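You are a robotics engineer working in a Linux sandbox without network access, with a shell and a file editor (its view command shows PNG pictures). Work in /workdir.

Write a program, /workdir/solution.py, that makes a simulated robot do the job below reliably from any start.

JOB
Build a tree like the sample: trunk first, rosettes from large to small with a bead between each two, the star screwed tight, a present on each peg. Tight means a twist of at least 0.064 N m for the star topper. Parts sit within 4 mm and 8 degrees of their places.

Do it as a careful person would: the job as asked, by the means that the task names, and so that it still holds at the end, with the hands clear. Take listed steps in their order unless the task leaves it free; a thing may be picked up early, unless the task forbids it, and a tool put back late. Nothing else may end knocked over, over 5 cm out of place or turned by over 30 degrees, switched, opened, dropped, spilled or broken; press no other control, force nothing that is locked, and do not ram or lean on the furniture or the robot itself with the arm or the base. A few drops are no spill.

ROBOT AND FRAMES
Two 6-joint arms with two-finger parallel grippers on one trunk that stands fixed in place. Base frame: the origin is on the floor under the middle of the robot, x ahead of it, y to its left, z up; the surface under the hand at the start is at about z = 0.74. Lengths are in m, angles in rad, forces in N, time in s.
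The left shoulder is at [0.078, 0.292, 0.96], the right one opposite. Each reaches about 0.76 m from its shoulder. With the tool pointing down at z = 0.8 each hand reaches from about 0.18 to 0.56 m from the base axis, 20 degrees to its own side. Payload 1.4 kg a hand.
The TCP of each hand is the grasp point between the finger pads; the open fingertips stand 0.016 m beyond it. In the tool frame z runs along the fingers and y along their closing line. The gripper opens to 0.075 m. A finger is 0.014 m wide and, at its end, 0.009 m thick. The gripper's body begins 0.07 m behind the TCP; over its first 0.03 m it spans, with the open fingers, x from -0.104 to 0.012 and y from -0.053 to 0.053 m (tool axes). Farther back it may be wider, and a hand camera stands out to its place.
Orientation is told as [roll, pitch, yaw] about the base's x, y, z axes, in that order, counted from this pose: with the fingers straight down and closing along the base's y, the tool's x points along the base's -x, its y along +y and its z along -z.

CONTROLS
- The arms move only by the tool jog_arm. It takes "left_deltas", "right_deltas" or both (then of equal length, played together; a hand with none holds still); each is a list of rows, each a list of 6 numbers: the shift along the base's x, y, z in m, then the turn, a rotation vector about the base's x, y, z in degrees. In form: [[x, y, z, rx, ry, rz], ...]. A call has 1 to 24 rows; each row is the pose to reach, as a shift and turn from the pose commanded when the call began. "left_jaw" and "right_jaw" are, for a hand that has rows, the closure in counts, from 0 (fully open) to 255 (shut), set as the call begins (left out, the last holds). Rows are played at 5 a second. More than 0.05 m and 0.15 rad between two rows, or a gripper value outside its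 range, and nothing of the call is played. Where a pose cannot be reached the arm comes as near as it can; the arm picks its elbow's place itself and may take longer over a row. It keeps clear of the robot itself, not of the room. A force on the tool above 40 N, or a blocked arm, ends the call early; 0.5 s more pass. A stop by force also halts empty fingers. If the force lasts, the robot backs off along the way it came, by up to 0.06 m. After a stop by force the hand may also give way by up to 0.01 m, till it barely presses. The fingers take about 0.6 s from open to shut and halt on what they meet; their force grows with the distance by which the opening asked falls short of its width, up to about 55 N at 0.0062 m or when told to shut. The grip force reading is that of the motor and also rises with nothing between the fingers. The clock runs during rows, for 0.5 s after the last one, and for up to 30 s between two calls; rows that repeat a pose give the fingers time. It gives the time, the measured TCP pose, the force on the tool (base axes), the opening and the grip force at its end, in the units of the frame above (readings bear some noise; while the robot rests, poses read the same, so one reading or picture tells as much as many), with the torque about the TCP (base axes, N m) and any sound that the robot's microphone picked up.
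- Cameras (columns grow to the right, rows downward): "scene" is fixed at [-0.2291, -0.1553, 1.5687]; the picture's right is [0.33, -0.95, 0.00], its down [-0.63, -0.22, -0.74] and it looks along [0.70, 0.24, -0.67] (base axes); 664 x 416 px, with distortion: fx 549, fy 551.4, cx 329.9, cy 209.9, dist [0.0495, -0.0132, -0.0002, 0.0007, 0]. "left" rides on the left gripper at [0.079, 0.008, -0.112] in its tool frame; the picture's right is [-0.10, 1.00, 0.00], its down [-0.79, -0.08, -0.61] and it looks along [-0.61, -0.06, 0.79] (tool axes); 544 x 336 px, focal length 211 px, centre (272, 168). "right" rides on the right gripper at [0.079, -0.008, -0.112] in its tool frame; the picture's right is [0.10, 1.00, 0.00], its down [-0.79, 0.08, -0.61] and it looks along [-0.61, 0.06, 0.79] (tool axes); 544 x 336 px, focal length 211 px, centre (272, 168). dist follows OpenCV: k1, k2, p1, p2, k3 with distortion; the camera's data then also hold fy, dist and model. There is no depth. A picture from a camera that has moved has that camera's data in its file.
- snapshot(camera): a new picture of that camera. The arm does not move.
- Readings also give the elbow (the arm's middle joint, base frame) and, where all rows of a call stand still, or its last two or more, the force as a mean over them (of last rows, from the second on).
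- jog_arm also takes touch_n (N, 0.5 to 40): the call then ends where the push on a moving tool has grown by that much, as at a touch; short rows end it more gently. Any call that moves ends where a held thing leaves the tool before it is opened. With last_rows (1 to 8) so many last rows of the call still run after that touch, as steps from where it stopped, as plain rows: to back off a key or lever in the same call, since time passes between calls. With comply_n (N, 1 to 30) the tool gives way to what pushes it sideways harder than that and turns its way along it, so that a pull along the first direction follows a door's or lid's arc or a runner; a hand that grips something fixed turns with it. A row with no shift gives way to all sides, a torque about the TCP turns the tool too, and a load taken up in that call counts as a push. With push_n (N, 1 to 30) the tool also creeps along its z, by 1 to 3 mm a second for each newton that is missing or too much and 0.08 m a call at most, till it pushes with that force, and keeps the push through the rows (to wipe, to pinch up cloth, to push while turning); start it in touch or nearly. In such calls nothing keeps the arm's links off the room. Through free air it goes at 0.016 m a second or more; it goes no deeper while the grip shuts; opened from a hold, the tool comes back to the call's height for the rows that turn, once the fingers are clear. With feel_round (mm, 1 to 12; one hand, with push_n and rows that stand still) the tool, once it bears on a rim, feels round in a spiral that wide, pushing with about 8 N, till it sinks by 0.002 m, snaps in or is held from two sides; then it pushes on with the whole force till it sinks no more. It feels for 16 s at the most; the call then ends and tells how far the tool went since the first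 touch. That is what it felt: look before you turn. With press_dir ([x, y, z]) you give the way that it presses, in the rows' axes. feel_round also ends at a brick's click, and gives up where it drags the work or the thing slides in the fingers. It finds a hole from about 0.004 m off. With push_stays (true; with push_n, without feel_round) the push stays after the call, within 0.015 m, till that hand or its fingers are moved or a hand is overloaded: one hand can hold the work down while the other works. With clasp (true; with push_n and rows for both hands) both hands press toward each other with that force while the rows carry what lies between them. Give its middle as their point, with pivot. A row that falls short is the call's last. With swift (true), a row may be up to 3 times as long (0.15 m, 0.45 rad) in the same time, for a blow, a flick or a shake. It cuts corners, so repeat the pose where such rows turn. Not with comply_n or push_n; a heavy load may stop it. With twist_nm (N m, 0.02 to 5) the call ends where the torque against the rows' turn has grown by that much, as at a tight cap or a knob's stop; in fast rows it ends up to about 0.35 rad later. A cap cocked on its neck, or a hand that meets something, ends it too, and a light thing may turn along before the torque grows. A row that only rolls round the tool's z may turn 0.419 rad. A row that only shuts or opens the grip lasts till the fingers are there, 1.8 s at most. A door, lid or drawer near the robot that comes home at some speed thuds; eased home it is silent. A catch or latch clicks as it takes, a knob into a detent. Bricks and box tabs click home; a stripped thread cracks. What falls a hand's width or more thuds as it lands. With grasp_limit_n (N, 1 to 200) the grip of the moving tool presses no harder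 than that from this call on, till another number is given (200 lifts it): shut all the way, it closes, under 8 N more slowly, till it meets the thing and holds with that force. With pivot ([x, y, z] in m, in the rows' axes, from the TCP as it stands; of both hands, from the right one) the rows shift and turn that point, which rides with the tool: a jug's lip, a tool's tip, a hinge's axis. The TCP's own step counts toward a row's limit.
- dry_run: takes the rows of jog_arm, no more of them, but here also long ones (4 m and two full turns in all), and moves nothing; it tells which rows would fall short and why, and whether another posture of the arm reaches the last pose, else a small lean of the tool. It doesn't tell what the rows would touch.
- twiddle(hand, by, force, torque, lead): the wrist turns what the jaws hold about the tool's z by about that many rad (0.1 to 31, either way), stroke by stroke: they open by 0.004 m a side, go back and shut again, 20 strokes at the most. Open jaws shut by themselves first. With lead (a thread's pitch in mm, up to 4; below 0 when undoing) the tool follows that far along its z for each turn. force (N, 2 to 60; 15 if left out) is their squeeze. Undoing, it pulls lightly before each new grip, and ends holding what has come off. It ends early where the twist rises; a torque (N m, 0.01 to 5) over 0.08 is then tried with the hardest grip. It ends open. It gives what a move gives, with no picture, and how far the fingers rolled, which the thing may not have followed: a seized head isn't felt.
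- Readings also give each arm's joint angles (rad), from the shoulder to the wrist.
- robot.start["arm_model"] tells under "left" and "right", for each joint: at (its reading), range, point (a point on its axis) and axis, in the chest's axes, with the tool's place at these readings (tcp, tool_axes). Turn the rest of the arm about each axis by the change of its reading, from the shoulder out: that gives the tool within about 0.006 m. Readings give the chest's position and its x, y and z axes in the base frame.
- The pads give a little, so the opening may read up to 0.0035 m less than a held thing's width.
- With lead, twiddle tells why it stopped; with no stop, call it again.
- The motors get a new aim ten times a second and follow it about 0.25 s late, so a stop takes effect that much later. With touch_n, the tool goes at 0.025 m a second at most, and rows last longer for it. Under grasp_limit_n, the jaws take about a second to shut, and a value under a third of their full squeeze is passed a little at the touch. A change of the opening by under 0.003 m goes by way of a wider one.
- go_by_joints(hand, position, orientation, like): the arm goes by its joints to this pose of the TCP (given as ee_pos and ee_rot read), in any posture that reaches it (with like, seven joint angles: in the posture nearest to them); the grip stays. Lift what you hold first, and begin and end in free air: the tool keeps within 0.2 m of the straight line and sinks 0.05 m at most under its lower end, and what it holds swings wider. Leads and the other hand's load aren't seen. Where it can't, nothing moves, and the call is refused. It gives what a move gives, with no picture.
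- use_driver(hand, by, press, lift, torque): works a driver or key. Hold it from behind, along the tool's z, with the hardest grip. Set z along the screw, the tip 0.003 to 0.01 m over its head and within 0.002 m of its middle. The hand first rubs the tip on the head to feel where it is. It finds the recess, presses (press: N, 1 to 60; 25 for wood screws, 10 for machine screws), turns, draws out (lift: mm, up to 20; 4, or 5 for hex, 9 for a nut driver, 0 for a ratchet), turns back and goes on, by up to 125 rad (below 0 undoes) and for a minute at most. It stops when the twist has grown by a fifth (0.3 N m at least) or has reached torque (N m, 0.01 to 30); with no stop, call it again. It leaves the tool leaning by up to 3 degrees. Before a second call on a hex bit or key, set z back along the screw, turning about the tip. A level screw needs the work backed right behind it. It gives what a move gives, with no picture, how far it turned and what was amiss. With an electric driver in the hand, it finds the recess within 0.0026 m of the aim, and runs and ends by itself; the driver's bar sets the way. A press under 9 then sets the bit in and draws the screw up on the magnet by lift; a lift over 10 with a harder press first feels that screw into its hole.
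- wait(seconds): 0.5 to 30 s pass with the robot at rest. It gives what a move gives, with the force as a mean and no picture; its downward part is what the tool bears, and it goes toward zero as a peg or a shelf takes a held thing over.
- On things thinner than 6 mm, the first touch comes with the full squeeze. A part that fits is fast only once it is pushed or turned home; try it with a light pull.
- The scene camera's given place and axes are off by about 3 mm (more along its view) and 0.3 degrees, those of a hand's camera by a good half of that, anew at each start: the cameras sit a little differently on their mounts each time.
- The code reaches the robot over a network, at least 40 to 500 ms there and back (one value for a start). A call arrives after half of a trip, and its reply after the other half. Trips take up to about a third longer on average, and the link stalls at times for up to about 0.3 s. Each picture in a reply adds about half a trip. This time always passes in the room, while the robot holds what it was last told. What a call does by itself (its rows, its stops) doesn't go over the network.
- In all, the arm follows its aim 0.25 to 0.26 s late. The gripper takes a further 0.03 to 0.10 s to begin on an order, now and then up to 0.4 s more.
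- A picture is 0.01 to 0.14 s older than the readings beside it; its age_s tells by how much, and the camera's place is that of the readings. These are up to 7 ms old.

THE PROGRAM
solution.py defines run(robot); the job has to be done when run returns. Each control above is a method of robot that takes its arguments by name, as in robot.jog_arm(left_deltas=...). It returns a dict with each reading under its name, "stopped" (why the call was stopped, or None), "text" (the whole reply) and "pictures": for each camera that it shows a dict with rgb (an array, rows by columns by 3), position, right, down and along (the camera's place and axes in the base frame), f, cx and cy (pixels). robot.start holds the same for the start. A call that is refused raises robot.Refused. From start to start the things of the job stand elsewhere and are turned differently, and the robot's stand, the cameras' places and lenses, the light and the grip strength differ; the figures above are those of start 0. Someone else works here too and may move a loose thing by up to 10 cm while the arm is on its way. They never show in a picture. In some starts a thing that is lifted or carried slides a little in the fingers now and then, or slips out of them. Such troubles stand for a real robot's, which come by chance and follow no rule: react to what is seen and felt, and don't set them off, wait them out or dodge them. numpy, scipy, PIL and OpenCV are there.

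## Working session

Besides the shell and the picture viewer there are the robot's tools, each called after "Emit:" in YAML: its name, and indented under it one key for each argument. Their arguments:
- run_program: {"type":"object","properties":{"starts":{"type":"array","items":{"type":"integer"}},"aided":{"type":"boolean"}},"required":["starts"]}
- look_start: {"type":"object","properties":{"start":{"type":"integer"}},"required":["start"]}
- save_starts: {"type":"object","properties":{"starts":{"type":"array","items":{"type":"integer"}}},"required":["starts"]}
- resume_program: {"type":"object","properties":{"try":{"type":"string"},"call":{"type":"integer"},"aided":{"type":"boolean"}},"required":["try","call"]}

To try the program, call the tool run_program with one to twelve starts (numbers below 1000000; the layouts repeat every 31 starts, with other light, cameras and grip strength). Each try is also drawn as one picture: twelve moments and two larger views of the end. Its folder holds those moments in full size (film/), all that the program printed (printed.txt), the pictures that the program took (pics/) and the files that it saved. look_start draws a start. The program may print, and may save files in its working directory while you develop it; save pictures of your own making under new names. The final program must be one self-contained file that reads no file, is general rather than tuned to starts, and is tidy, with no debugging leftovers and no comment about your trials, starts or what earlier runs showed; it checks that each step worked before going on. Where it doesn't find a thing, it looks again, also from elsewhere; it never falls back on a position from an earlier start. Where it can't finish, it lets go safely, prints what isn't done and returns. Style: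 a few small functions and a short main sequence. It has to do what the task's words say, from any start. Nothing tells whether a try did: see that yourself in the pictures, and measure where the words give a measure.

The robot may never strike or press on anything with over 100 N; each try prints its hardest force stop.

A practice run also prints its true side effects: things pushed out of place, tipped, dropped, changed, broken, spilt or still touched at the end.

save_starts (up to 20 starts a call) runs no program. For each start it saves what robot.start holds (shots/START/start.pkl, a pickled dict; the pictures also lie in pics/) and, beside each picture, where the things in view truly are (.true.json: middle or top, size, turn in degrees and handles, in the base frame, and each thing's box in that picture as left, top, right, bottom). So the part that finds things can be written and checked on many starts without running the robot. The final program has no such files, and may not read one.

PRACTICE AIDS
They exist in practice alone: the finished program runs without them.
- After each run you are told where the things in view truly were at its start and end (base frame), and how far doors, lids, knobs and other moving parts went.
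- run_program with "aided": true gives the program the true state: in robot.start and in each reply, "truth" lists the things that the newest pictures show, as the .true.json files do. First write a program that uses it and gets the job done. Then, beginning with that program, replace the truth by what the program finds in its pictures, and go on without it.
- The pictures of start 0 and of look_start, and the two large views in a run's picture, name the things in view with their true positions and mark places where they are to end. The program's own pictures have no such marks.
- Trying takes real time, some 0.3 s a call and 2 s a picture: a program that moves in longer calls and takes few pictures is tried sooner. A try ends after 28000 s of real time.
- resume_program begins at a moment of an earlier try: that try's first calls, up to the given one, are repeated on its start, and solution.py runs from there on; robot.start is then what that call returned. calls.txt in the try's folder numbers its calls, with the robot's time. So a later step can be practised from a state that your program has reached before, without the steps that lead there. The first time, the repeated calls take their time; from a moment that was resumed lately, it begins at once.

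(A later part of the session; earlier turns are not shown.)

View /tmp/s1009.png

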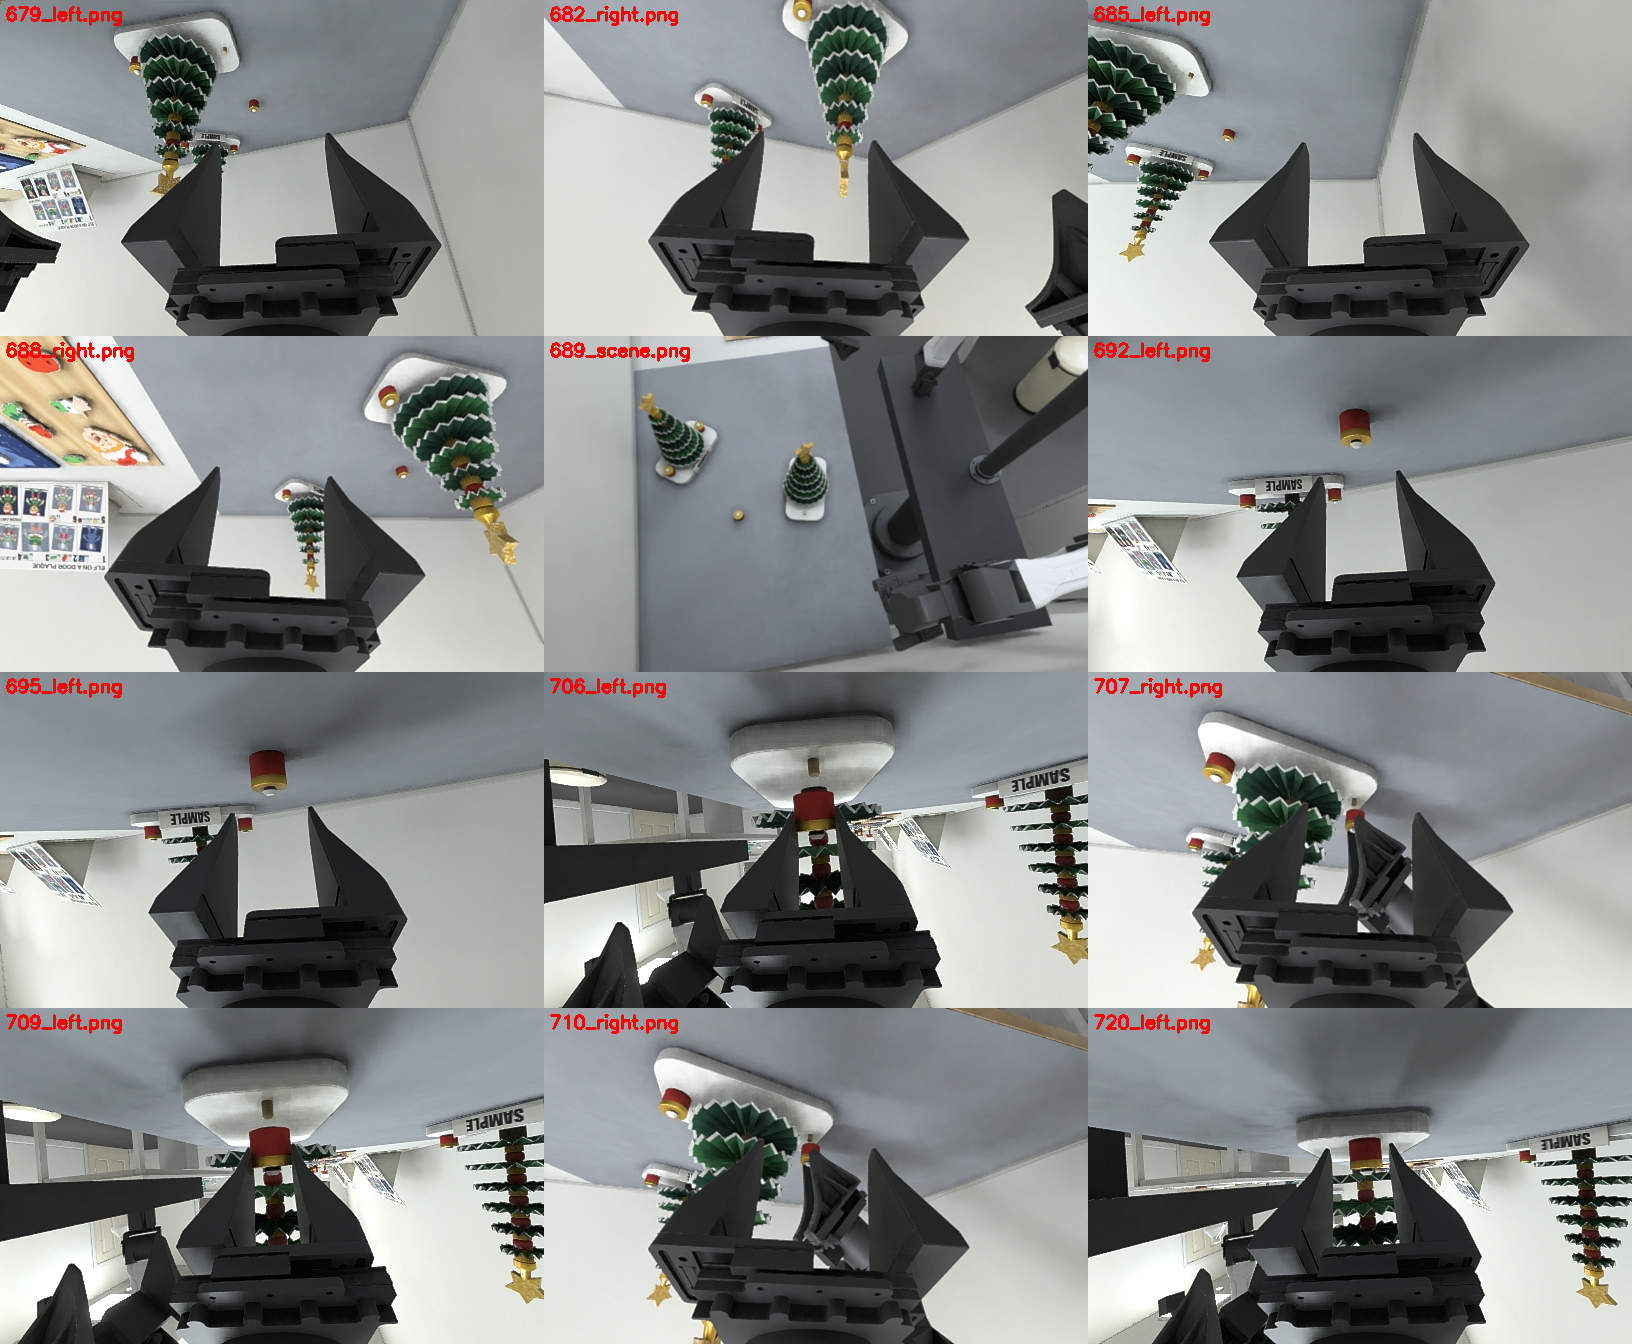

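View /tmp/s1008.png

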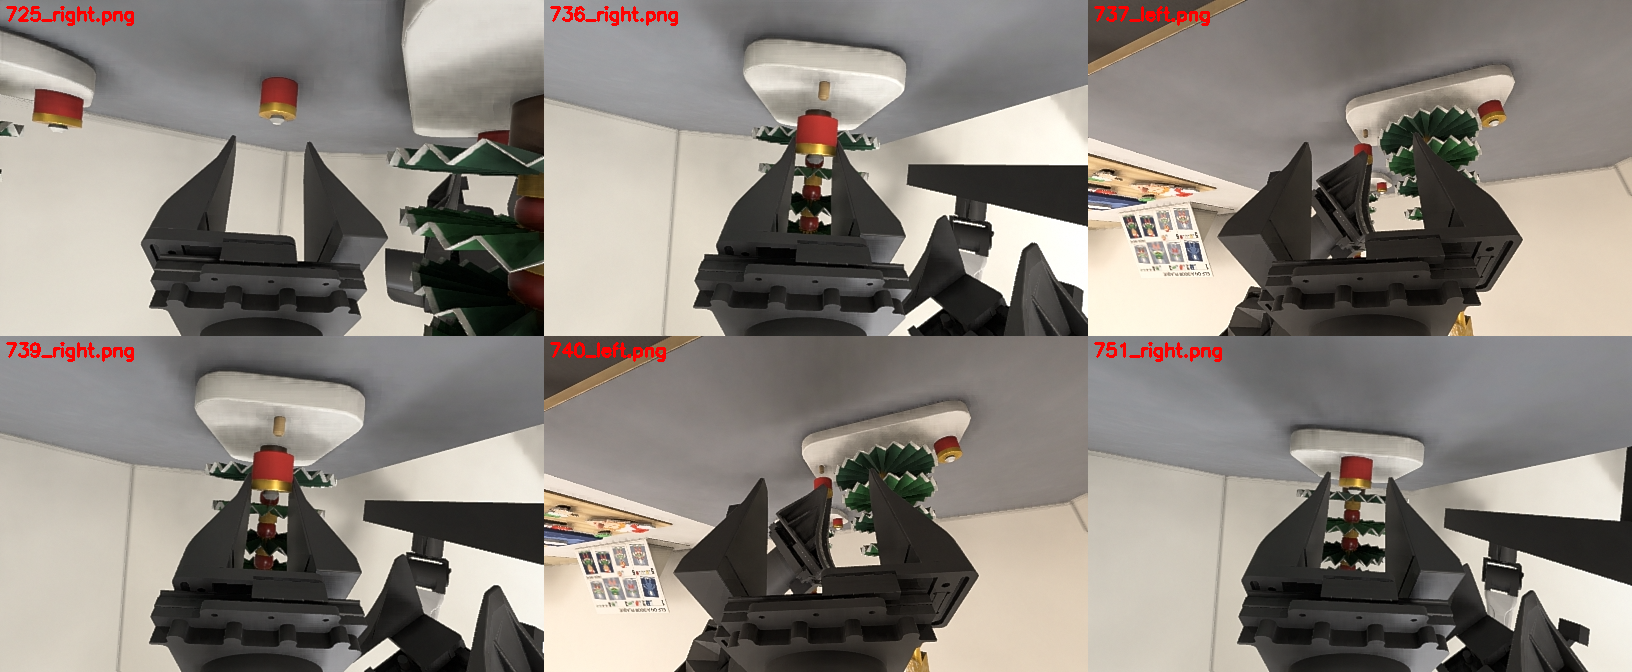

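```bash
cd /workdir; grep -n -i -E "twiddle|twist" runs/037_start1004/calls.txt | cut -c1-200 | tail -30; ls runs/037_start1004; grep -n "def screw\|def press_home\|def tighten" solution.py
```

```text
calls.txt
film
film.png
pics
printed.txt
solution.py
1512:    def press_home(self, side, foot):
1543:    def screw_star(self):
```

Emit:
run_program:
  starts: [1012,1013,1014,1015,1016,1017,1018,1019,1020,1021,1022,1023]

```text
start 1012: the program ran to its end; ended at 1095 s after 645 calls; force stops 0; side effects: none; picture: runs/038_start1012/film.png
truly, at the start (base frame, m): tree stand middle [0.476, 0.053, 0.868], turned -83.0 degrees; tree trunk middle [0.372, -0.099, 0.754], turned -80.0 degrees; paper rosette middle [0.684, 0.265, 0.749], turned -53.0 degrees; spacer bead middle [0.451, 0.245, 0.748], turned -84.0 degrees; paper rosette middle [0.576, -0.16, 0.749], turned -84.0 degrees; spacer bead middle [0.367, 0.163, 0.748], turned -86.0 degrees; paper rosette middle [0.425, 0.419, 0.749], turned -107.0 degrees; spacer bead middle [0.353, 0.08, 0.748], turned -96.0 degrees; paper rosette middle [0.563, -0.317, 0.749], turned 109.0 degrees; spacer bead middle [0.359, 0.023, 0.748], turned 102.0 degrees; paper rosette middle [0.524, 0.275, 0.749], turned -105.0 degrees; spacer bead middle [0.338, -0.031, 0.748], turned -106.0 degrees; paper rosette middle [0.443, -0.121, 0.749], turned -115.0 degrees; round present middle [0.615, 0.083, 0.755], turned -71.0 degrees; round present middle [0.605, 0.017, 0.755], turned -105.0 degrees; star topper middle [0.361, -0.178, 0.774], turned -123.0 degrees
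truly, at the end (base frame, m): tree stand middle [0.478, 0.062, 0.868], turned -89.0 degrees; paper rosette middle [0.478, 0.063, 0.797], turned -74.0 degrees; paper rosette middle [0.477, 0.063, 0.832], turned -69.0 degrees; paper rosette middle [0.478, 0.063, 0.867], turned -157.0 degrees; paper rosette middle [0.478, 0.063, 0.902], turned 147.0 degrees; paper rosette middle [0.478, 0.062, 0.936], turned -140.0 degrees; paper rosette middle [0.478, 0.062, 0.971], turned -104.0 degrees; round present middle [0.476, 0.15, 0.775], turned -96.0 degrees; round present middle [0.479, -0.025, 0.775], turned -77.0 degrees; star topper middle [0.478, 0.062, 1.019], turned -145.0 degrees; elf hand middle [0.46, -0.614, 0.758], turned -150.0 degrees
The tree is built.

start 1013: the program ran to its end; ended at 1454 s after 781 calls; force stops 0; side effects: none; picture: runs/038_start1013/film.png
truly, at the start (base frame, m): tree stand middle [0.541, -0.077, 0.868], turned -86.0 degrees; tree trunk middle [0.414, -0.261, 0.754], turned -57.0 degrees; paper rosette middle [0.662, 0.168, 0.749], turned -80.0 degrees; spacer bead middle [0.499, 0.062, 0.748], turned -93.0 degrees; paper rosette middle [0.669, -0.29, 0.749], turned -151.0 degrees; spacer bead middle [0.437, 0.042, 0.748], turned 59.0 degrees; paper rosette middle [0.502, 0.279, 0.749], turned -98.0 degrees; spacer bead middle [0.432, -0.05, 0.748], turned -108.0 degrees; paper rosette middle [0.508, -0.495, 0.749], turned 1.0 degrees; spacer bead middle [0.386, -0.05, 0.748], turned -72.0 degrees; paper rosette middle [0.472, 0.146, 0.749], turned -54.0 degrees; spacer bead middle [0.404, -0.166, 0.748], turned -118.0 degrees; paper rosette middle [0.5, -0.274, 0.749], turned -81.0 degrees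; round present middle [0.662, -0.027, 0.755], turned 112.0 degrees; round present middle [0.663, -0.089, 0.755], turned 94.0 degrees; star topper middle [0.384, -0.393, 0.774], turned -80.0 degrees
truly, at the end (base frame, m): tree stand middle [0.539, -0.075, 0.868], turned -88.0 degrees; tree trunk middle [0.539, -0.075, 0.774], turned -46.0 degrees; paper rosette middle [0.54, -0.075, 0.797], turned -109.0 degrees; spacer bead middle [0.539, -0.075, 0.954], turned -96.0 degrees; paper rosette middle [0.539, -0.075, 0.832], turned -136.0 degrees; spacer bead middle [0.539, -0.075, 0.815], turned 43.0 degrees; paper rosette middle [0.539, -0.075, 0.867], turned -136.0 degrees; spacer bead middle [0.539, -0.075, 0.849], turned -136.0 degrees; paper rosette middle [0.539, -0.076, 0.902], turned 44.0 degrees; paper rosette middle [0.539, -0.075, 0.936], turned -79.0 degrees; spacer bead middle [0.539, -0.075, 0.919], turned -117.0 degrees; paper rosette middle [0.539, -0.075, 0.971], turned -62.0 degrees; round present middle [0.536, 0.012, 0.775], turned 80.0 degrees; round present middle [0.543, -0.163, 0.775], turned 127.0 degrees; star topper middle [0.539, -0.075, 1.019], turned 21.0 degrees
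Trouble: the hand does not get down to the present.
Trouble: the present is not where it was.
Trouble: the right arm stopped: stopped in row 8 (right hand): the held thing left the tool; the commanded pose is now the measured one.
The tree is built.

start 1014: the program ran to its end; ended at 1097 s after 631 calls; force stops 0; side effects: none; picture: runs/038_start1014/film.png
truly, at the start (base frame, m): tree stand middle [0.511, -0.059, 0.868], turned -91.0 degrees; tree trunk middle [0.375, -0.242, 0.754], turned -89.0 degrees; paper rosette middle [0.655, 0.18, 0.749], turned -90.0 degrees; spacer bead middle [0.355, 0.09, 0.748], turned -52.0 degrees; paper rosette middle [0.645, -0.265, 0.749], turned -73.0 degrees; spacer bead middle [0.364, 0.031, 0.748], turned -145.0 degrees; paper rosette middle [0.418, 0.301, 0.749], turned 100.0 degrees; spacer bead middle [0.415, -0.109, 0.748], turned -86.0 degrees; paper rosette middle [0.452, -0.384, 0.749], turned -90.0 degrees; spacer bead middle [0.362, -0.053, 0.748], turned -105.0 degrees; paper rosette middle [0.429, 0.17, 0.749], turned 91.0 degrees; spacer bead middle [0.486, -0.204, 0.748], turned 30.0 degrees; paper rosette middle [0.51, -0.272, 0.749], turned -75.0 degrees; round present middle [0.637, 0.013, 0.755], turned -53.0 degrees; round present middle [0.629, -0.083, 0.755], turned -110.0 degrees; star topper middle [0.552, -0.414, 0.774], turned 55.0 degrees
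truly, at the end (base frame, m): tree stand middle [0.508, -0.056, 0.868], turned -94.0 degrees; tree trunk middle [0.508, -0.055, 0.774], turned -64.0 degrees; paper rosette middle [0.508, -0.055, 0.797], turned -106.0 degrees; paper rosette middle [0.508, -0.056, 0.832], turned -42.0 degrees; paper rosette middle [0.508, -0.056, 0.867], turned 71.0 degrees; paper rosette middle [0.508, -0.056, 0.902], turned -43.0 degrees; paper rosette middle [0.508, -0.056, 0.936], turned 70.0 degrees; paper rosette middle [0.508, -0.056, 0.971], turned -54.0 degrees; round present middle [0.514, 0.032, 0.775], turned -107.0 degrees; round present middle [0.502, -0.143, 0.775], turned -107.0 degrees; star topper middle [0.508, -0.056, 1.019], turned 25.0 degrees
The tree is built.

start 1015: the program ran to its end; ended at 1220 s after 658 calls; force stops 0; side effects: none; picture: runs/038_start1015/film.png
truly, at the start (base frame, m): tree stand middle [0.515, -0.105, 0.868], turned -93.0 degrees; tree trunk middle [0.401, -0.185, 0.754], turned -93.0 degrees; paper rosette middle [0.652, 0.126, 0.749], turned -117.0 degrees; spacer bead middle [0.402, 0.037, 0.748], turned -64.0 degrees; paper rosette middle [0.575, -0.305, 0.749], turned -90.0 degrees; spacer bead middle [0.414, -0.101, 0.748], turned -64.0 degrees; paper rosette middle [0.403, 0.253, 0.749], turned -99.0 degrees; spacer bead middle [0.369, -0.041, 0.748], turned -107.0 degrees; paper rosette middle [0.477, -0.44, 0.749], turned 76.0 degrees; spacer bead middle [0.342, -0.095, 0.748], turned -117.0 degrees; paper rosette middle [0.443, 0.123, 0.749], turned -57.0 degrees; spacer bead middle [0.332, -0.209, 0.748], turned -51.0 degrees; paper rosette middle [0.44, -0.299, 0.749], turned -118.0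 degrees; round present middle [0.636, -0.049, 0.755], turned -107.0 degrees; round present middle [0.644, -0.113, 0.755], turned -63.0 degrees; star topper middle [0.343, -0.348, 0.774], turned 54.0 degrees
truly, at the end (base frame, m): tree stand middle [0.512, -0.102, 0.868], turned -96.0 degrees; tree trunk middle [0.512, -0.103, 0.774], turned -91.0 degrees; paper rosette middle [0.512, -0.102, 0.797], turned -156.0 degrees; paper rosette middle [0.513, -0.102, 0.832], turned -69.0 degrees; paper rosette middle [0.513, -0.102, 0.867], turned -111.0 degrees; spacer bead middle [0.513, -0.102, 0.815], turned -137.0 degrees; paper rosette middle [0.512, -0.102, 0.902], turned 102.0 degrees; spacer bead middle [0.512, -0.103, 0.919], turned -137.0 degrees; paper rosette middle [0.512, -0.102, 0.936], turned -86.0 degrees; spacer bead middle [0.512, -0.102, 0.954], turned -21.0 degrees; paper rosette middle [0.512, -0.102, 0.971], turned -67.0 degrees; round present middle [0.522, -0.015, 0.775], turned -145.0 degrees; round present middle [0.503, -0.189, 0.775], turned -61.0 degrees; star topper middle [0.512, -0.102, 1.019], turned 20.0 degrees
The tree is built.

start 1016: the program ran to its end; ended at 1319 s after 708 calls; force stops 0; side effects: none; picture: runs/038_start1016/film.png
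truly, at the start (base frame, m): tree stand middle [0.52, -0.092, 0.868], turned -79.0 degrees; tree trunk middle [0.413, -0.291, 0.754], turned -79.0 degrees; paper rosette middle [0.71, 0.119, 0.749], turned -97.0 degrees; spacer bead middle [0.49, 0.069, 0.748], turned -91.0 degrees; paper rosette middle [0.618, -0.304, 0.749], turned -93.0 degrees; spacer bead middle [0.406, 0.045, 0.748], turned -109.0 degrees; paper rosette middle [0.538, 0.29, 0.749], turned 101.0 degrees; spacer bead middle [0.402, -0.008, 0.748], turned -53.0 degrees; paper rosette middle [0.485, -0.446, 0.749], turned -55.0 degrees; spacer bead middle [0.394, -0.101, 0.748], turned -109.0 degrees; paper rosette middle [0.458, 0.154, 0.749], turned -120.0 degrees; spacer bead middle [0.378, -0.159, 0.748], turned -78.0 degrees; paper rosette middle [0.491, -0.299, 0.749], turned -103.0 degrees; round present middle [0.652, -0.082, 0.755], turned -63.0 degrees; round present middle [0.677, -0.137, 0.755], turned 118.0 degrees; star topper middle [0.518, -0.563, 0.774], turned 101.0 degrees
truly, at the end (base frame, m): tree stand middle [0.516, -0.09, 0.868], turned -81.0 degrees; tree trunk middle [0.517, -0.09, 0.774], turned -66.0 degrees; paper rosette middle [0.517, -0.09, 0.797], turned -121.0 degrees; spacer bead middle [0.517, -0.09, 0.919], turned -109.0 degrees; paper rosette middle [0.517, -0.09, 0.832], turned -72.0 degrees; spacer bead middle [0.517, -0.09, 0.815], turned -136.0 degrees; paper rosette middle [0.517, -0.09, 0.867], turned 66.0 degrees; spacer bead middle [0.517, -0.09, 0.849], turned -72.0 degrees; paper rosette middle [0.517, -0.09, 0.902], turned -10.0 degrees; spacer bead middle [0.517, -0.09, 0.884], turned -122.0 degrees; paper rosette middle [0.517, -0.09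, 0.936], turned -137.0 degrees; spacer bead middle [0.517, -0.09, 0.954], turned -81.0 degrees; paper rosette middle [0.517, -0.09, 0.971], turned -84.0 degrees; round present middle [0.503, -0.004, 0.775], turned -143.0 degrees; round present middle [0.53, -0.177, 0.775], turned 176.0 degrees; star topper middle [0.516, -0.09, 1.019], turned -158.0 degrees
Trouble: the trunk is not where it was.
The tree is built.

start 1017: the program ran to its end; ended at 1138 s after 662 calls; force stops 0; side effects: none; picture: runs/038_start1017/film.png
truly, at the start (base frame, m): tree stand middle [0.532, -0.035, 0.868], turned -76.0 degrees; tree trunk middle [0.386, -0.242, 0.754], turned -66.0 degrees; paper rosette middle [0.685, 0.208, 0.749], turned -97.0 degrees; spacer bead middle [0.405, 0.091, 0.748], turned -74.0 degrees; paper rosette middle [0.625, -0.255, 0.749], turned -90.0 degrees; spacer bead middle [0.505, 0.134, 0.748], turned -106.0 degrees; paper rosette middle [0.582, 0.378, 0.749], turned -33.0 degrees; spacer bead middle [0.402, -0.024, 0.748], turned -118.0 degrees; paper rosette middle [0.478, -0.336, 0.749], turned 24.0 degrees; spacer bead middle [0.377, -0.109, 0.748], turned -84.0 degrees; paper rosette middle [0.514, 0.212, 0.749], turned -64.0 degrees; spacer bead middle [0.419, -0.099, 0.748], turned 84.0 degrees; paper rosette middle [0.484, -0.204, 0.749], turned -110.0 degrees; round present middle [0.688, 0.026, 0.755], turned -67.0 degrees; round present middle [0.679, -0.049, 0.755], turned -95.0 degrees; star topper middle [0.362, -0.32, 0.774], turned -52.0 degrees
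truly, at the end (base frame, m): tree stand middle [0.528, -0.035, 0.868], turned -79.0 degrees; tree trunk middle [0.529, -0.036, 0.774], turned -26.0 degrees; paper rosette middle [0.529, -0.035, 0.797], turned -125.0 degrees; spacer bead middle [0.529, -0.035, 0.954], turned -81.0 degrees; paper rosette middle [0.528, -0.035, 0.832], turned -71.0 degrees; spacer bead middle [0.528, -0.035, 0.884], turned -120.0 degrees; paper rosette middle [0.529, -0.036, 0.867], turned -78.0 degrees; spacer bead middle [0.529, -0.035, 0.815], turned -107.0 degrees; paper rosette middle [0.529, -0.035, 0.902], turned 4.0 degrees; spacer bead middle [0.529, -0.035, 0.919], turned -63.0 degrees; paper rosette middle [0.529, -0.035, 0.936], turned -93.0 degrees; spacer bead middle [0.529, -0.035, 0.849], turned 94.0 degrees; paper rosette middle [0.529, -0.035, 0.971], turned -97.0 degrees; round present middle [0.512, 0.051, 0.775], turned -107.0 degrees; round present middle [0.544, -0.121, 0.775], turned -57.0 degrees; star topper middle [0.528, -0.035, 1.019], turned 26.0 degrees
The tree is built.

start 1018: the program ran to its end; ended at 1155 s after 644 calls; force stops 0; side effects: none; picture: runs/038_start1018/film.png
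truly, at the start (base frame, m): tree stand middle [0.439, -0.051, 0.868], turned -94.0 degrees; tree trunk middle [0.309, -0.236, 0.754], turned -94.0 degrees; paper rosette middle [0.583, 0.157, 0.749], turned -95.0 degrees; spacer bead middle [0.301, 0.094, 0.748], turned -104.0 degrees; paper rosette middle [0.541, -0.286, 0.749], turned -92.0 degrees; spacer bead middle [0.273, 0.022, 0.748], turned -91.0 degrees; paper rosette middle [0.378, 0.311, 0.749], turned -77.0 degrees; spacer bead middle [0.318, -0.015, 0.748], turned -105.0 degrees; paper rosette middle [0.477, -0.422, 0.749], turned -115.0 degrees; spacer bead middle [0.309, -0.078, 0.748], turned -82.0 degrees; paper rosette middle [0.405, 0.178, 0.749], turned -107.0 degrees; spacer bead middle [0.325, -0.153, 0.748], turned -66.0 degrees; paper rosette middle [0.404, -0.252, 0.749], turned 15.0 degrees; round present middle [0.596, -0.006, 0.755], turned -103.0 degrees; round present middle [0.592, -0.127, 0.755], turned -77.0 degrees; star topper middle [0.315, -0.376, 0.774], turned 167.0 degrees
truly, at the end (base frame, m): tree stand middle [0.428, -0.042, 0.868], turned -97.0 degrees; tree trunk middle [0.428, -0.042, 0.774], turned -69.0 degrees; paper rosette middle [0.428, -0.043, 0.797], turned -114.0 degrees; spacer bead middle [0.428, -0.042, 0.815], turned -128.0 degrees; paper rosette middle [0.428, -0.042, 0.832], turned -66.0 degrees; paper rosette middle [0.428, -0.043, 0.867], turned -116.0 degrees; paper rosette middle [0.428, -0.042, 0.902], turned -84.0 degrees; spacer bead middle [0.428, -0.042, 0.849], turned -69.0 degrees; paper rosette middle [0.428, -0.043, 0.936], turned -134.0 degrees; paper rosette middle [0.428, -0.043, 0.971], turned 37.0 degrees; round present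 middle [0.439, 0.044, 0.775], turned -172.0 degrees; round present middle [0.417, -0.13, 0.775], turned -15.0 degrees; star topper middle [0.428, -0.042, 1.019], turned -149.0 degrees
The tree is built.

start 1019: the program ran to its end; ended at 1162 s after 673 calls; force stops 0; side effects: none; picture: runs/038_start1019/film.png
truly, at the start (base frame, m): tree stand middle [0.464, -0.092, 0.868], turned -90.0 degrees; tree trunk middle [0.316, -0.284, 0.754], turned -64.0 degrees; paper rosette middle [0.54, 0.112, 0.749], turned -84.0 degrees; spacer bead middle [0.358, -0.053, 0.748], turned -71.0 degrees; paper rosette middle [0.556, -0.317, 0.749], turned -101.0 degrees; spacer bead middle [0.29, 0.002, 0.748], turned -112.0 degrees; paper rosette middle [0.51, 0.305, 0.749], turned 11.0 degrees; spacer bead middle [0.288, -0.07, 0.748], turned -126.0 degrees; paper rosette middle [0.372, -0.414, 0.749], turned -106.0 degrees; spacer bead middle [0.374, -0.188, 0.748], turned -75.0 degrees; paper rosette middle [0.312, 0.119, 0.749], turned -112.0 degrees; spacer bead middle [0.316, -0.228, 0.748], turned -68.0 degrees; paper rosette middle [0.437, -0.271, 0.749], turned -89.0 degrees; round present middle [0.432, 0.059, 0.755], turned -82.0 degrees; round present middle [0.606, -0.053, 0.755], turned 25.0 degrees; star topper middle [0.261, -0.313, 0.774], turned -99.0 degrees
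truly, at the end (base frame, m): tree stand middle [0.462, -0.089, 0.868], turned -94.0 degrees; paper rosette middle [0.462, -0.089, 0.797], turned -114.0 degrees; paper rosette middle [0.462, -0.089, 0.832], turned -82.0 degrees; paper rosette middle [0.463, -0.089, 0.867], turned -32.0 degrees; paper rosette middle [0.463, -0.089, 0.902], turned -60.0 degrees; paper rosette middle [0.463, -0.089, 0.936], turned -147.0 degrees; paper rosette middle [0.463, -0.089, 0.971], turned -48.0 degrees; round present middle [0.468, -0.002, 0.775], turned -130.0 degrees; round present middle [0.456, -0.176, 0.775], turned 32.0 degrees; star topper middle [0.462, -0.089, 1.019], turned -48.0 degrees
The tree is built.

start 1020: the program ran to its end; ended at 1433 s after 733 calls; force stops 0; side effects: none; picture: runs/038_start1020/film.png
truly, at the start (base frame, m): tree stand middle [0.514, -0.074, 0.868], turned -87.0 degrees; tree trunk middle [0.362, -0.234, 0.754], turned 144.0 degrees; paper rosette middle [0.608, 0.135, 0.749], turned -94.0 degrees; spacer bead middle [0.353, 0.103, 0.748], turned -99.0 degrees; paper rosette middle [0.605, -0.336, 0.749], turned -9.0 degrees; spacer bead middle [0.488, 0.106, 0.748], turned -106.0 degrees; paper rosette middle [0.404, 0.273, 0.749], turned -96.0 degrees; spacer bead middle [0.347, -0.061, 0.748], turned 94.0 degrees; paper rosette middle [0.52, -0.475, 0.749], turned -89.0 degrees; spacer bead middle [0.403, -0.162, 0.748], turned -69.0 degrees; paper rosette middle [0.422, 0.1, 0.749], turned -88.0 degrees; spacer bead middle [0.339, -0.138, 0.748], turned -119.0 degrees; paper rosette middle [0.421, -0.322, 0.749], turned -75.0 degrees; round present middle [0.672, -0.089, 0.755], turned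 22.0 degrees; round present middle [0.612, -0.133, 0.755], turned -80.0 degrees; star topper middle [0.358, -0.322, 0.774], turned -83.0 degrees
truly, at the end (base frame, m): tree stand middle [0.508, -0.071, 0.868], turned -89.0 degrees; tree trunk middle [0.508, -0.071, 0.774], turned 163.0 degrees; paper rosette middle [0.509, -0.072, 0.797], turned -109.0 degrees; paper rosette middle [0.509, -0.072, 0.832], turned 16.0 degrees; paper rosette middle [0.508, -0.071, 0.867], turned -107.0 degrees; spacer bead middle [0.509, -0.072, 0.849], turned 116.0 degrees; paper rosette middle [0.509, -0.071, 0.902], turned -42.0 degrees; spacer bead middle [0.509, -0.071, 0.815], turned -64.0 degrees; paper rosette middle [0.508, -0.071, 0.936], turned -107.0 degrees; paper rosette middle [0.508, -0.071, 0.971], turned -42.0 degrees; round present middle [0.507, 0.017, 0.775], turned -33.0 degrees; round present middle [0.511, -0.159, 0.775], turned -11.0 degrees; star topper middle [0.508, -0.071, 1.019], turned 26.0 degrees
The tree is built.

start 1021: the program ran to its end; ended at 1266 s after 711 calls; force stops 0; side effects: none; picture: runs/038_start1021/film.png
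truly, at the start (base frame, m): tree stand middle [0.52, -0.118, 0.868], turned -91.0 degrees; tree trunk middle [0.403, -0.241, 0.754], turned -94.0 degrees; paper rosette middle [0.656, 0.087, 0.749], turned -100.0 degrees; spacer bead middle [0.48, 0.041, 0.748], turned -81.0 degrees; paper rosette middle [0.625, -0.305, 0.749], turned -90.0 degrees; spacer bead middle [0.379, -0.02, 0.748], turned -101.0 degrees; paper rosette middle [0.496, 0.274, 0.749], turned 101.0 degrees; spacer bead middle [0.423, 0.025, 0.748], turned -89.0 degrees; paper rosette middle [0.454, -0.406, 0.749], turned -93.0 degrees; spacer bead middle [0.406, -0.111, 0.748], turned -101.0 degrees; paper rosette middle [0.499, 0.137, 0.749], turned -53.0 degrees; spacer bead middle [0.403, -0.068, 0.748], turned -94.0 degrees; paper rosette middle [0.501, -0.285, 0.749], turned 145.0 degrees; round present middle [0.677, -0.086, 0.755], turned -80.0 degrees; round present middle [0.625, -0.073, 0.755], turned 107.0 degrees; star topper middle [0.44, -0.526, 0.774], turned -146.0 degrees
truly, at the end (base frame, m): tree stand middle [0.517, -0.115, 0.868], turned -93.0 degrees; tree trunk middle [0.518, -0.116, 0.774], turned -93.0 degrees; paper rosette middle [0.518, -0.115, 0.797], turned -110.0 degrees; paper rosette middle [0.517, -0.115, 0.832], turned -71.0 degrees; spacer bead middle [0.517, -0.116, 0.954], turned -124.0 degrees; paper rosette middle [0.518, -0.116, 0.867], turned 65.0 degrees; spacer bead middle [0.518, -0.116, 0.815], turned -94.0 degrees; paper rosette middle [0.518, -0.115, 0.902], turned -49.0 degrees; paper rosette middle [0.517, -0.115, 0.936], turned -80.0 degrees; spacer bead middle [0.517, -0.116, 0.919], turned -140.0 degrees; paper rosette middle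 [0.517, -0.115, 0.971], turned 163.0 degrees; round present middle [0.513, -0.204, 0.775], turned -81.0 degrees; round present middle [0.523, -0.027, 0.775], turned 55.0 degrees; star topper middle [0.517, -0.115, 1.019], turned -161.0 degrees
Trouble: the cameras do not show the present over its pin.
The tree is built.

start 1022: the program ran to its end; ended at 1238 s after 655 calls; force stops 0; side effects: none; picture: runs/038_start1022/film.png
truly, at the start (base frame, m): tree stand middle [0.506, 0.028, 0.868], turned 86.0 degrees; tree trunk middle [0.341, -0.131, 0.754], turned 58.0 degrees; paper rosette middle [0.6, 0.272, 0.749], turned -85.0 degrees; spacer bead middle [0.334, 0.102, 0.748], turned -89.0 degrees; paper rosette middle [0.596, -0.205, 0.749], turned -92.0 degrees; spacer bead middle [0.376, 0.086, 0.748], turned 104.0 degrees; paper rosette middle [0.409, 0.378, 0.749], turned 138.0 degrees; spacer bead middle [0.33, 0.051, 0.748], turned -76.0 degrees; paper rosette middle [0.418, -0.349, 0.749], turned -95.0 degrees; spacer bead middle [0.356, -0.01, 0.748], turned -86.0 degrees; paper rosette middle [0.468, 0.222, 0.749], turned 169.0 degrees; spacer bead middle [0.41, -0.05, 0.748], turned -92.0 degrees; paper rosette middle [0.453, -0.18, 0.749], turned 9.0 degrees; round present middle [0.622, 0.132, 0.755], turned -59.0 degrees; round present middle [0.65, 0.012, 0.755], turned -73.0 degrees; star topper middle [0.329, -0.295, 0.774], turned 102.0 degrees
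truly, at the end (base frame, m): tree stand middle [0.511, 0.033, 0.868], turned 79.0 degrees; tree trunk middle [0.511, 0.033, 0.774], turned 70.0 degrees; paper rosette middle [0.511, 0.033, 0.797], turned -116.0 degrees; spacer bead middle [0.511, 0.033, 0.954], turned -131.0 degrees; paper rosette middle [0.511, 0.033, 0.832], turned -83.0 degrees; spacer bead middle [0.511, 0.033, 0.919], turned 98.0 degrees; paper rosette middle [0.511, 0.033, 0.867], turned 76.0 degrees; spacer bead middle [0.511, 0.033, 0.884], turned -83.0 degrees; paper rosette middle [0.511, 0.033, 0.902], turned -83.0 degrees; spacer bead middle [0.511, 0.033, 0.849], turned -72.0 degrees; paper rosette middle [0.511, 0.033, 0.936], turned 141.0 degrees; spacer bead middle [0.511, 0.033, 0.815], turned -85.0 degrees; paper rosette middle [0.511, 0.033, 0.971], turned 19.0 degrees; round present middle [0.528, 0.119, 0.775], turned -143.0 degrees; round present middle [0.494, -0.053, 0.775], turned -60.0 degrees; star topper middle [0.511, 0.033, 1.019], turned -151.0 degrees
The tree is built.

start 1023: the program ran to its end; ended at 1387 s after 651 calls; force stops 0; side effects: none; picture: runs/038_start1023/film.png
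truly, at the start (base frame, m): tree stand middle [0.489, 0.07, 0.868], turned -88.0 degrees; tree trunk middle [0.362, -0.124, 0.754], turned -62.0 degrees; paper rosette middle [0.59, 0.304, 0.749], turned -72.0 degrees; spacer bead middle [0.469, 0.258, 0.748], turned -96.0 degrees; paper rosette middle [0.642, -0.086, 0.749], turned -96.0 degrees; spacer bead middle [0.356, 0.189, 0.748], turned 107.0 degrees; paper rosette middle [0.47, 0.486, 0.749], turned -123.0 degrees; spacer bead middle [0.342, 0.093, 0.748], turned -99.0 degrees; paper rosette middle [0.536, -0.283, 0.749], turned 65.0 degrees; spacer bead middle [0.446, -0.079, 0.748], turned -61.0 degrees; paper rosette middle [0.382, 0.267, 0.749], turned -103.0 degrees; spacer bead middle [0.331, 0.013, 0.748], turned -93.0 degrees; paper rosette middle [0.487, -0.167, 0.749], turned -94.0 degrees; round present middle [0.61, 0.146, 0.755], turned -51.0 degrees; round present middle [0.637, 0.041, 0.755], turned 43.0 degrees; star topper middle [0.634, -0.286, 0.774], turned 124.0 degrees
truly, at the end (base frame, m): tree stand middle [0.482, 0.07, 0.868], turned -96.0 degrees; paper rosette middle [0.482, 0.07, 0.797], turned -105.0 degrees; paper rosette middle [0.482, 0.07, 0.832], turned -79.0 degrees; paper rosette middle [0.482, 0.07, 0.867], turned 168.0 degrees; paper rosette middle [0.483, 0.07, 0.902], turned 100.0 degrees; paper rosette middle [0.483, 0.07, 0.936], turned -134.0 degrees; spacer bead middle [0.483, 0.07, 0.954], turned -82.0 degrees; paper rosette middle [0.483, 0.07, 0.971], turned -80.0 degrees; round present middle [0.491, 0.157, 0.775], turned -119.0 degrees; round present middle [0.474, -0.017, 0.775], turned 81.0 degrees; star topper middle [0.482, 0.07, 1.019],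 turned -146.0 degrees; elf thigh middle [0.377, -0.595, 0.758], turned -90.0 degrees; elf hand middle [0.46, -0.614, 0.758], turned -150.0 degrees
The tree is built.
```

```bash
cd /workdir; head -3 runs/038_start1013/calls.txt; tail -150 runs/038_start1013/calls.txt | cut -c1-60 | awk '{printf "%s | ", $0} END {print ""}' | cut -c1-6000; ls runs/038_start1013/pics/*.png | sed 's/.*\///' | sort -n | tail -48 | tr '\n' ' '
```

```text
1 1.4 s jog_arm
2 4.0 s jog_arm
3 4.2 s snapshot
632 1230.1 s jog_arm | 633 1230.3 s snapshot | 634 1232.5 s jog_arm | 635 1235.1 s jog_arm | 636 1235.3 s snapshot | 637 1238.8 s jog_arm | 638 1241.3 s jog_arm | 639 1241.5 s snapshot | 640 1243.5 s jog_arm | 641 1244.8 s jog_arm | 642 1245.1 s snapshot | 643 1247.0 s jog_arm | 644 1248.4 s jog_arm | 645 1248.6 s snapshot | 646 1250.7 s jog_arm | 647 1252.0 s jog_arm | 648 1252.3 s snapshot | 649 1254.5 s jog_arm | 650 1255.8 s jog_arm | 651 1256.1 s snapshot | 652 1256.5 s snapshot | 653 1262.8 s jog_arm | 654 1264.2 s jog_arm | 655 1264.4 s snapshot | 656 1266.4 s jog_arm | 657 1267.8 s jog_arm | 658 1268.0 s snapshot | 659 1269.8 s jog_arm | 660 1271.1 s jog_arm | 661 1274.7 s jog_arm | 662 1276.0 s jog_arm | 663 1278.4 s jog_arm | 664 1280.5 s jog_arm | 665 1283.1 s jog_arm | 666 1283.3 s snapshot | 667 1286.3 s jog_arm | 668 1288.9 s jog_arm | 669 1289.1 s snapshot | 670 1291.0 s jog_arm | 671 1292.3 s jog_arm | 672 1292.6 s snapshot | 673 1294.6 s jog_arm | 674 1296.0 s jog_arm | 675 1296.3 s snapshot | 676 1298.3 s jog_arm | 677 1299.7 s jog_arm | 678 1299.9 s snapshot | 679 1302.0 s jog_arm | 680 1303.4 s jog_arm | 681 1303.6 s snapshot | 682 1304.0 s snapshot | 683 1307.7 s jog_arm | 684 1309.1 s jog_arm | 685 1309.4 s snapshot | 686 1311.8 s jog_arm | 687 1313.1 s jog_arm | 688 1313.3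 s snapshot | 689 1315.5 s jog_arm | 690 1316.9 s jog_arm | 691 1317.1 s snapshot | 692 1319.2 s jog_arm | 693 1320.6 s jog_arm | 694 1320.8 s snapshot | 695 1322.9 s jog_arm | 696 1324.2 s jog_arm | 697 1324.5 s snapshot | 698 1326.5 s jog_arm | 699 1327.8 s jog_arm | 700 1328.1 s snapshot | 701 1332.0 s jog_arm | 702 1333.4 s jog_arm | 703 1336.7 s jog_arm | 704 1338.0 s jog_arm | 705 1339.3 s jog_arm | 706 1339.6 s snapshot | 707 1342.7 s jog_arm | 708 1344.1 s jog_arm | 709 1347.9 s jog_arm | 710 1349.3 s jog_arm | 711 1350.6 s jog_arm | 712 1350.9 s snapshot | 713 1355.2 s jog_arm | 714 1356.6 s jog_arm | 715 1356.9 s snapshot | 716 1358.7 s jog_arm | 717 1360.0 s jog_arm | 718 1360.3 s snapshot | 719 1362.1 s jog_arm | 720 1363.4 s jog_arm | 721 1366.7 s jog_arm | 722 1368.1 s jog_arm | 723 1371.6 s jog_arm | 724 1372.9 s jog_arm | 725 1374.5 s jog_arm | 726 1378.5 s jog_arm | 727 1379.8 s jog_arm | 728 1380.1 s snapshot | 729 1380.5 s snapshot | 730 1381.9 s jog_arm | 731 1382.2 s snapshot | 732 1382.6 s snapshot | 733 1384.2 s jog_arm | 734 1385.2 s jog_arm | 735 1386.1 s jog_arm | 736 1387.1 s jog_arm | 737 1388.0 s jog_arm | 738 1389.3 s jog_arm | 739 1390.6 s jog_arm | 740 1391.8 s jog_arm | 741 1393.1 s jog_arm | 742 1394.4 s jog_arm | 743 1395.8 s jog_arm | 744 1396.0 s snapshot | 745 1401.4 s jog_arm | 746 1402.7 s jog_arm | 747 1402.9 s snapshot | 748 1404.3 s jog_arm | 749 1405.7 s jog_arm | 750 1405.9 s snapshot | 751 1408.3 s jog_arm | 752 1409.7 s jog_arm | 753 1412.2 s jog_arm | 754 1415.6 s jog_arm | 755 1417.3 s jog_arm | 756 1420.5 s jog_arm | 757 1421.9 s jog_arm | 758 1423.4 s jog_arm | 759 1427.7 s jog_arm | 760 1429.1 s jog_arm | 761 1429.3 s snapshot | 762 1429.7 s snapshot | 763 1431.1 s jog_arm | 764 1431.3 s snapshot | 765 1431.7 s snapshot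 | 766 1432.9 s jog_arm | 767 1433.2 s snapshot | 768 1433.6 s snapshot | 769 1435.1 s jog_arm | 770 1436.1 s jog_arm | 771 1437.4 s jog_arm | 772 1438.8 s jog_arm | 773 1439.9 s jog_arm | 774 1441.2 s jog_arm | 775 1442.6 s jog_arm | 776 1444.0 s jog_arm | 777 1444.2 s snapshot | 778 1447.8 s jog_arm | 779 1449.2 s jog_arm | 780 1452.5 s jog_arm | 781 1453.8 s jog_arm | 
667_left.png 670_right.png 673_left.png 676_right.png 679_left.png 682_right.png 683_scene.png 686_right.png 689_left.png 692_right.png 695_left.png 698_right.png 701_left.png 704_right.png 705_scene.png 708_right.png 711_right.png 719_left.png 722_right.png 725_left.png 728_right.png 731_left.png 734_right.png 735_scene.png 738_left.png 741_right.png 744_left.png 747_right.png 750_left.png 753_right.png 759_right.png 765_left.png 768_right.png 771_right.png 782_right.png 783_left.png 785_right.png 786_left.png 798_right.png 801_left.png 804_left.png 815_left.png 816_right.png 818_left.png 819_right.png 821_left.png 822_right.png 831_left.png 
```

View /workdir/runs/038_start1013/film.png

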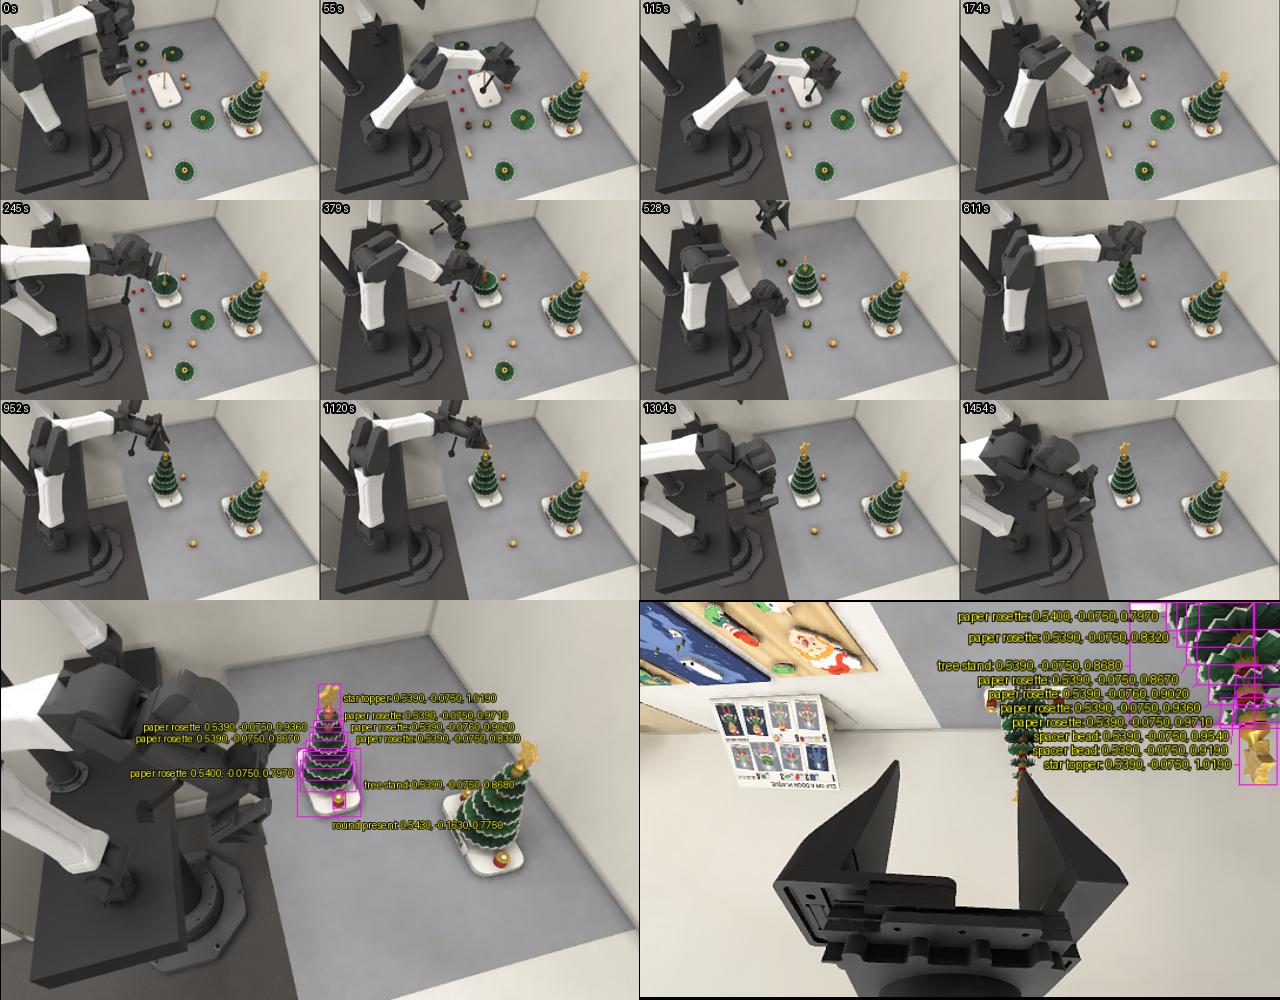

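```bash
cd /workdir; ls runs/038_start1013/pics/*scene.png | sed 's/.*\///' | sort -n | tr '\n' ' '; python3 - <<'E'
import glob,cv2,numpy as np
fs=sorted(glob.glob('runs/038_start1013/pics/*scene.png'),key=lambda f:int(f.split('/')[-1].split('_')[0]))
ims=[]
for f in fs:
    im=cv2.imread(f)[20:380,40:480]
    im=cv2.resize(im,(330,270))
    cv2.putText(im,f.split('/')[-1],(5,20),0,0.6,(0,0,255),2)
    ims.append(im)
while len(ims)%5: ims.append(np.zeros_like(ims[0]))
cv2.imwrite('/tmp/s.png',np.vstack([np.hstack(ims[i:i+5]) for i in range(0,len(ims),5)]))
E
```

```text
000_scene.png 023_scene.png 058_scene.png 683_scene.png 705_scene.png 735_scene.png 
```

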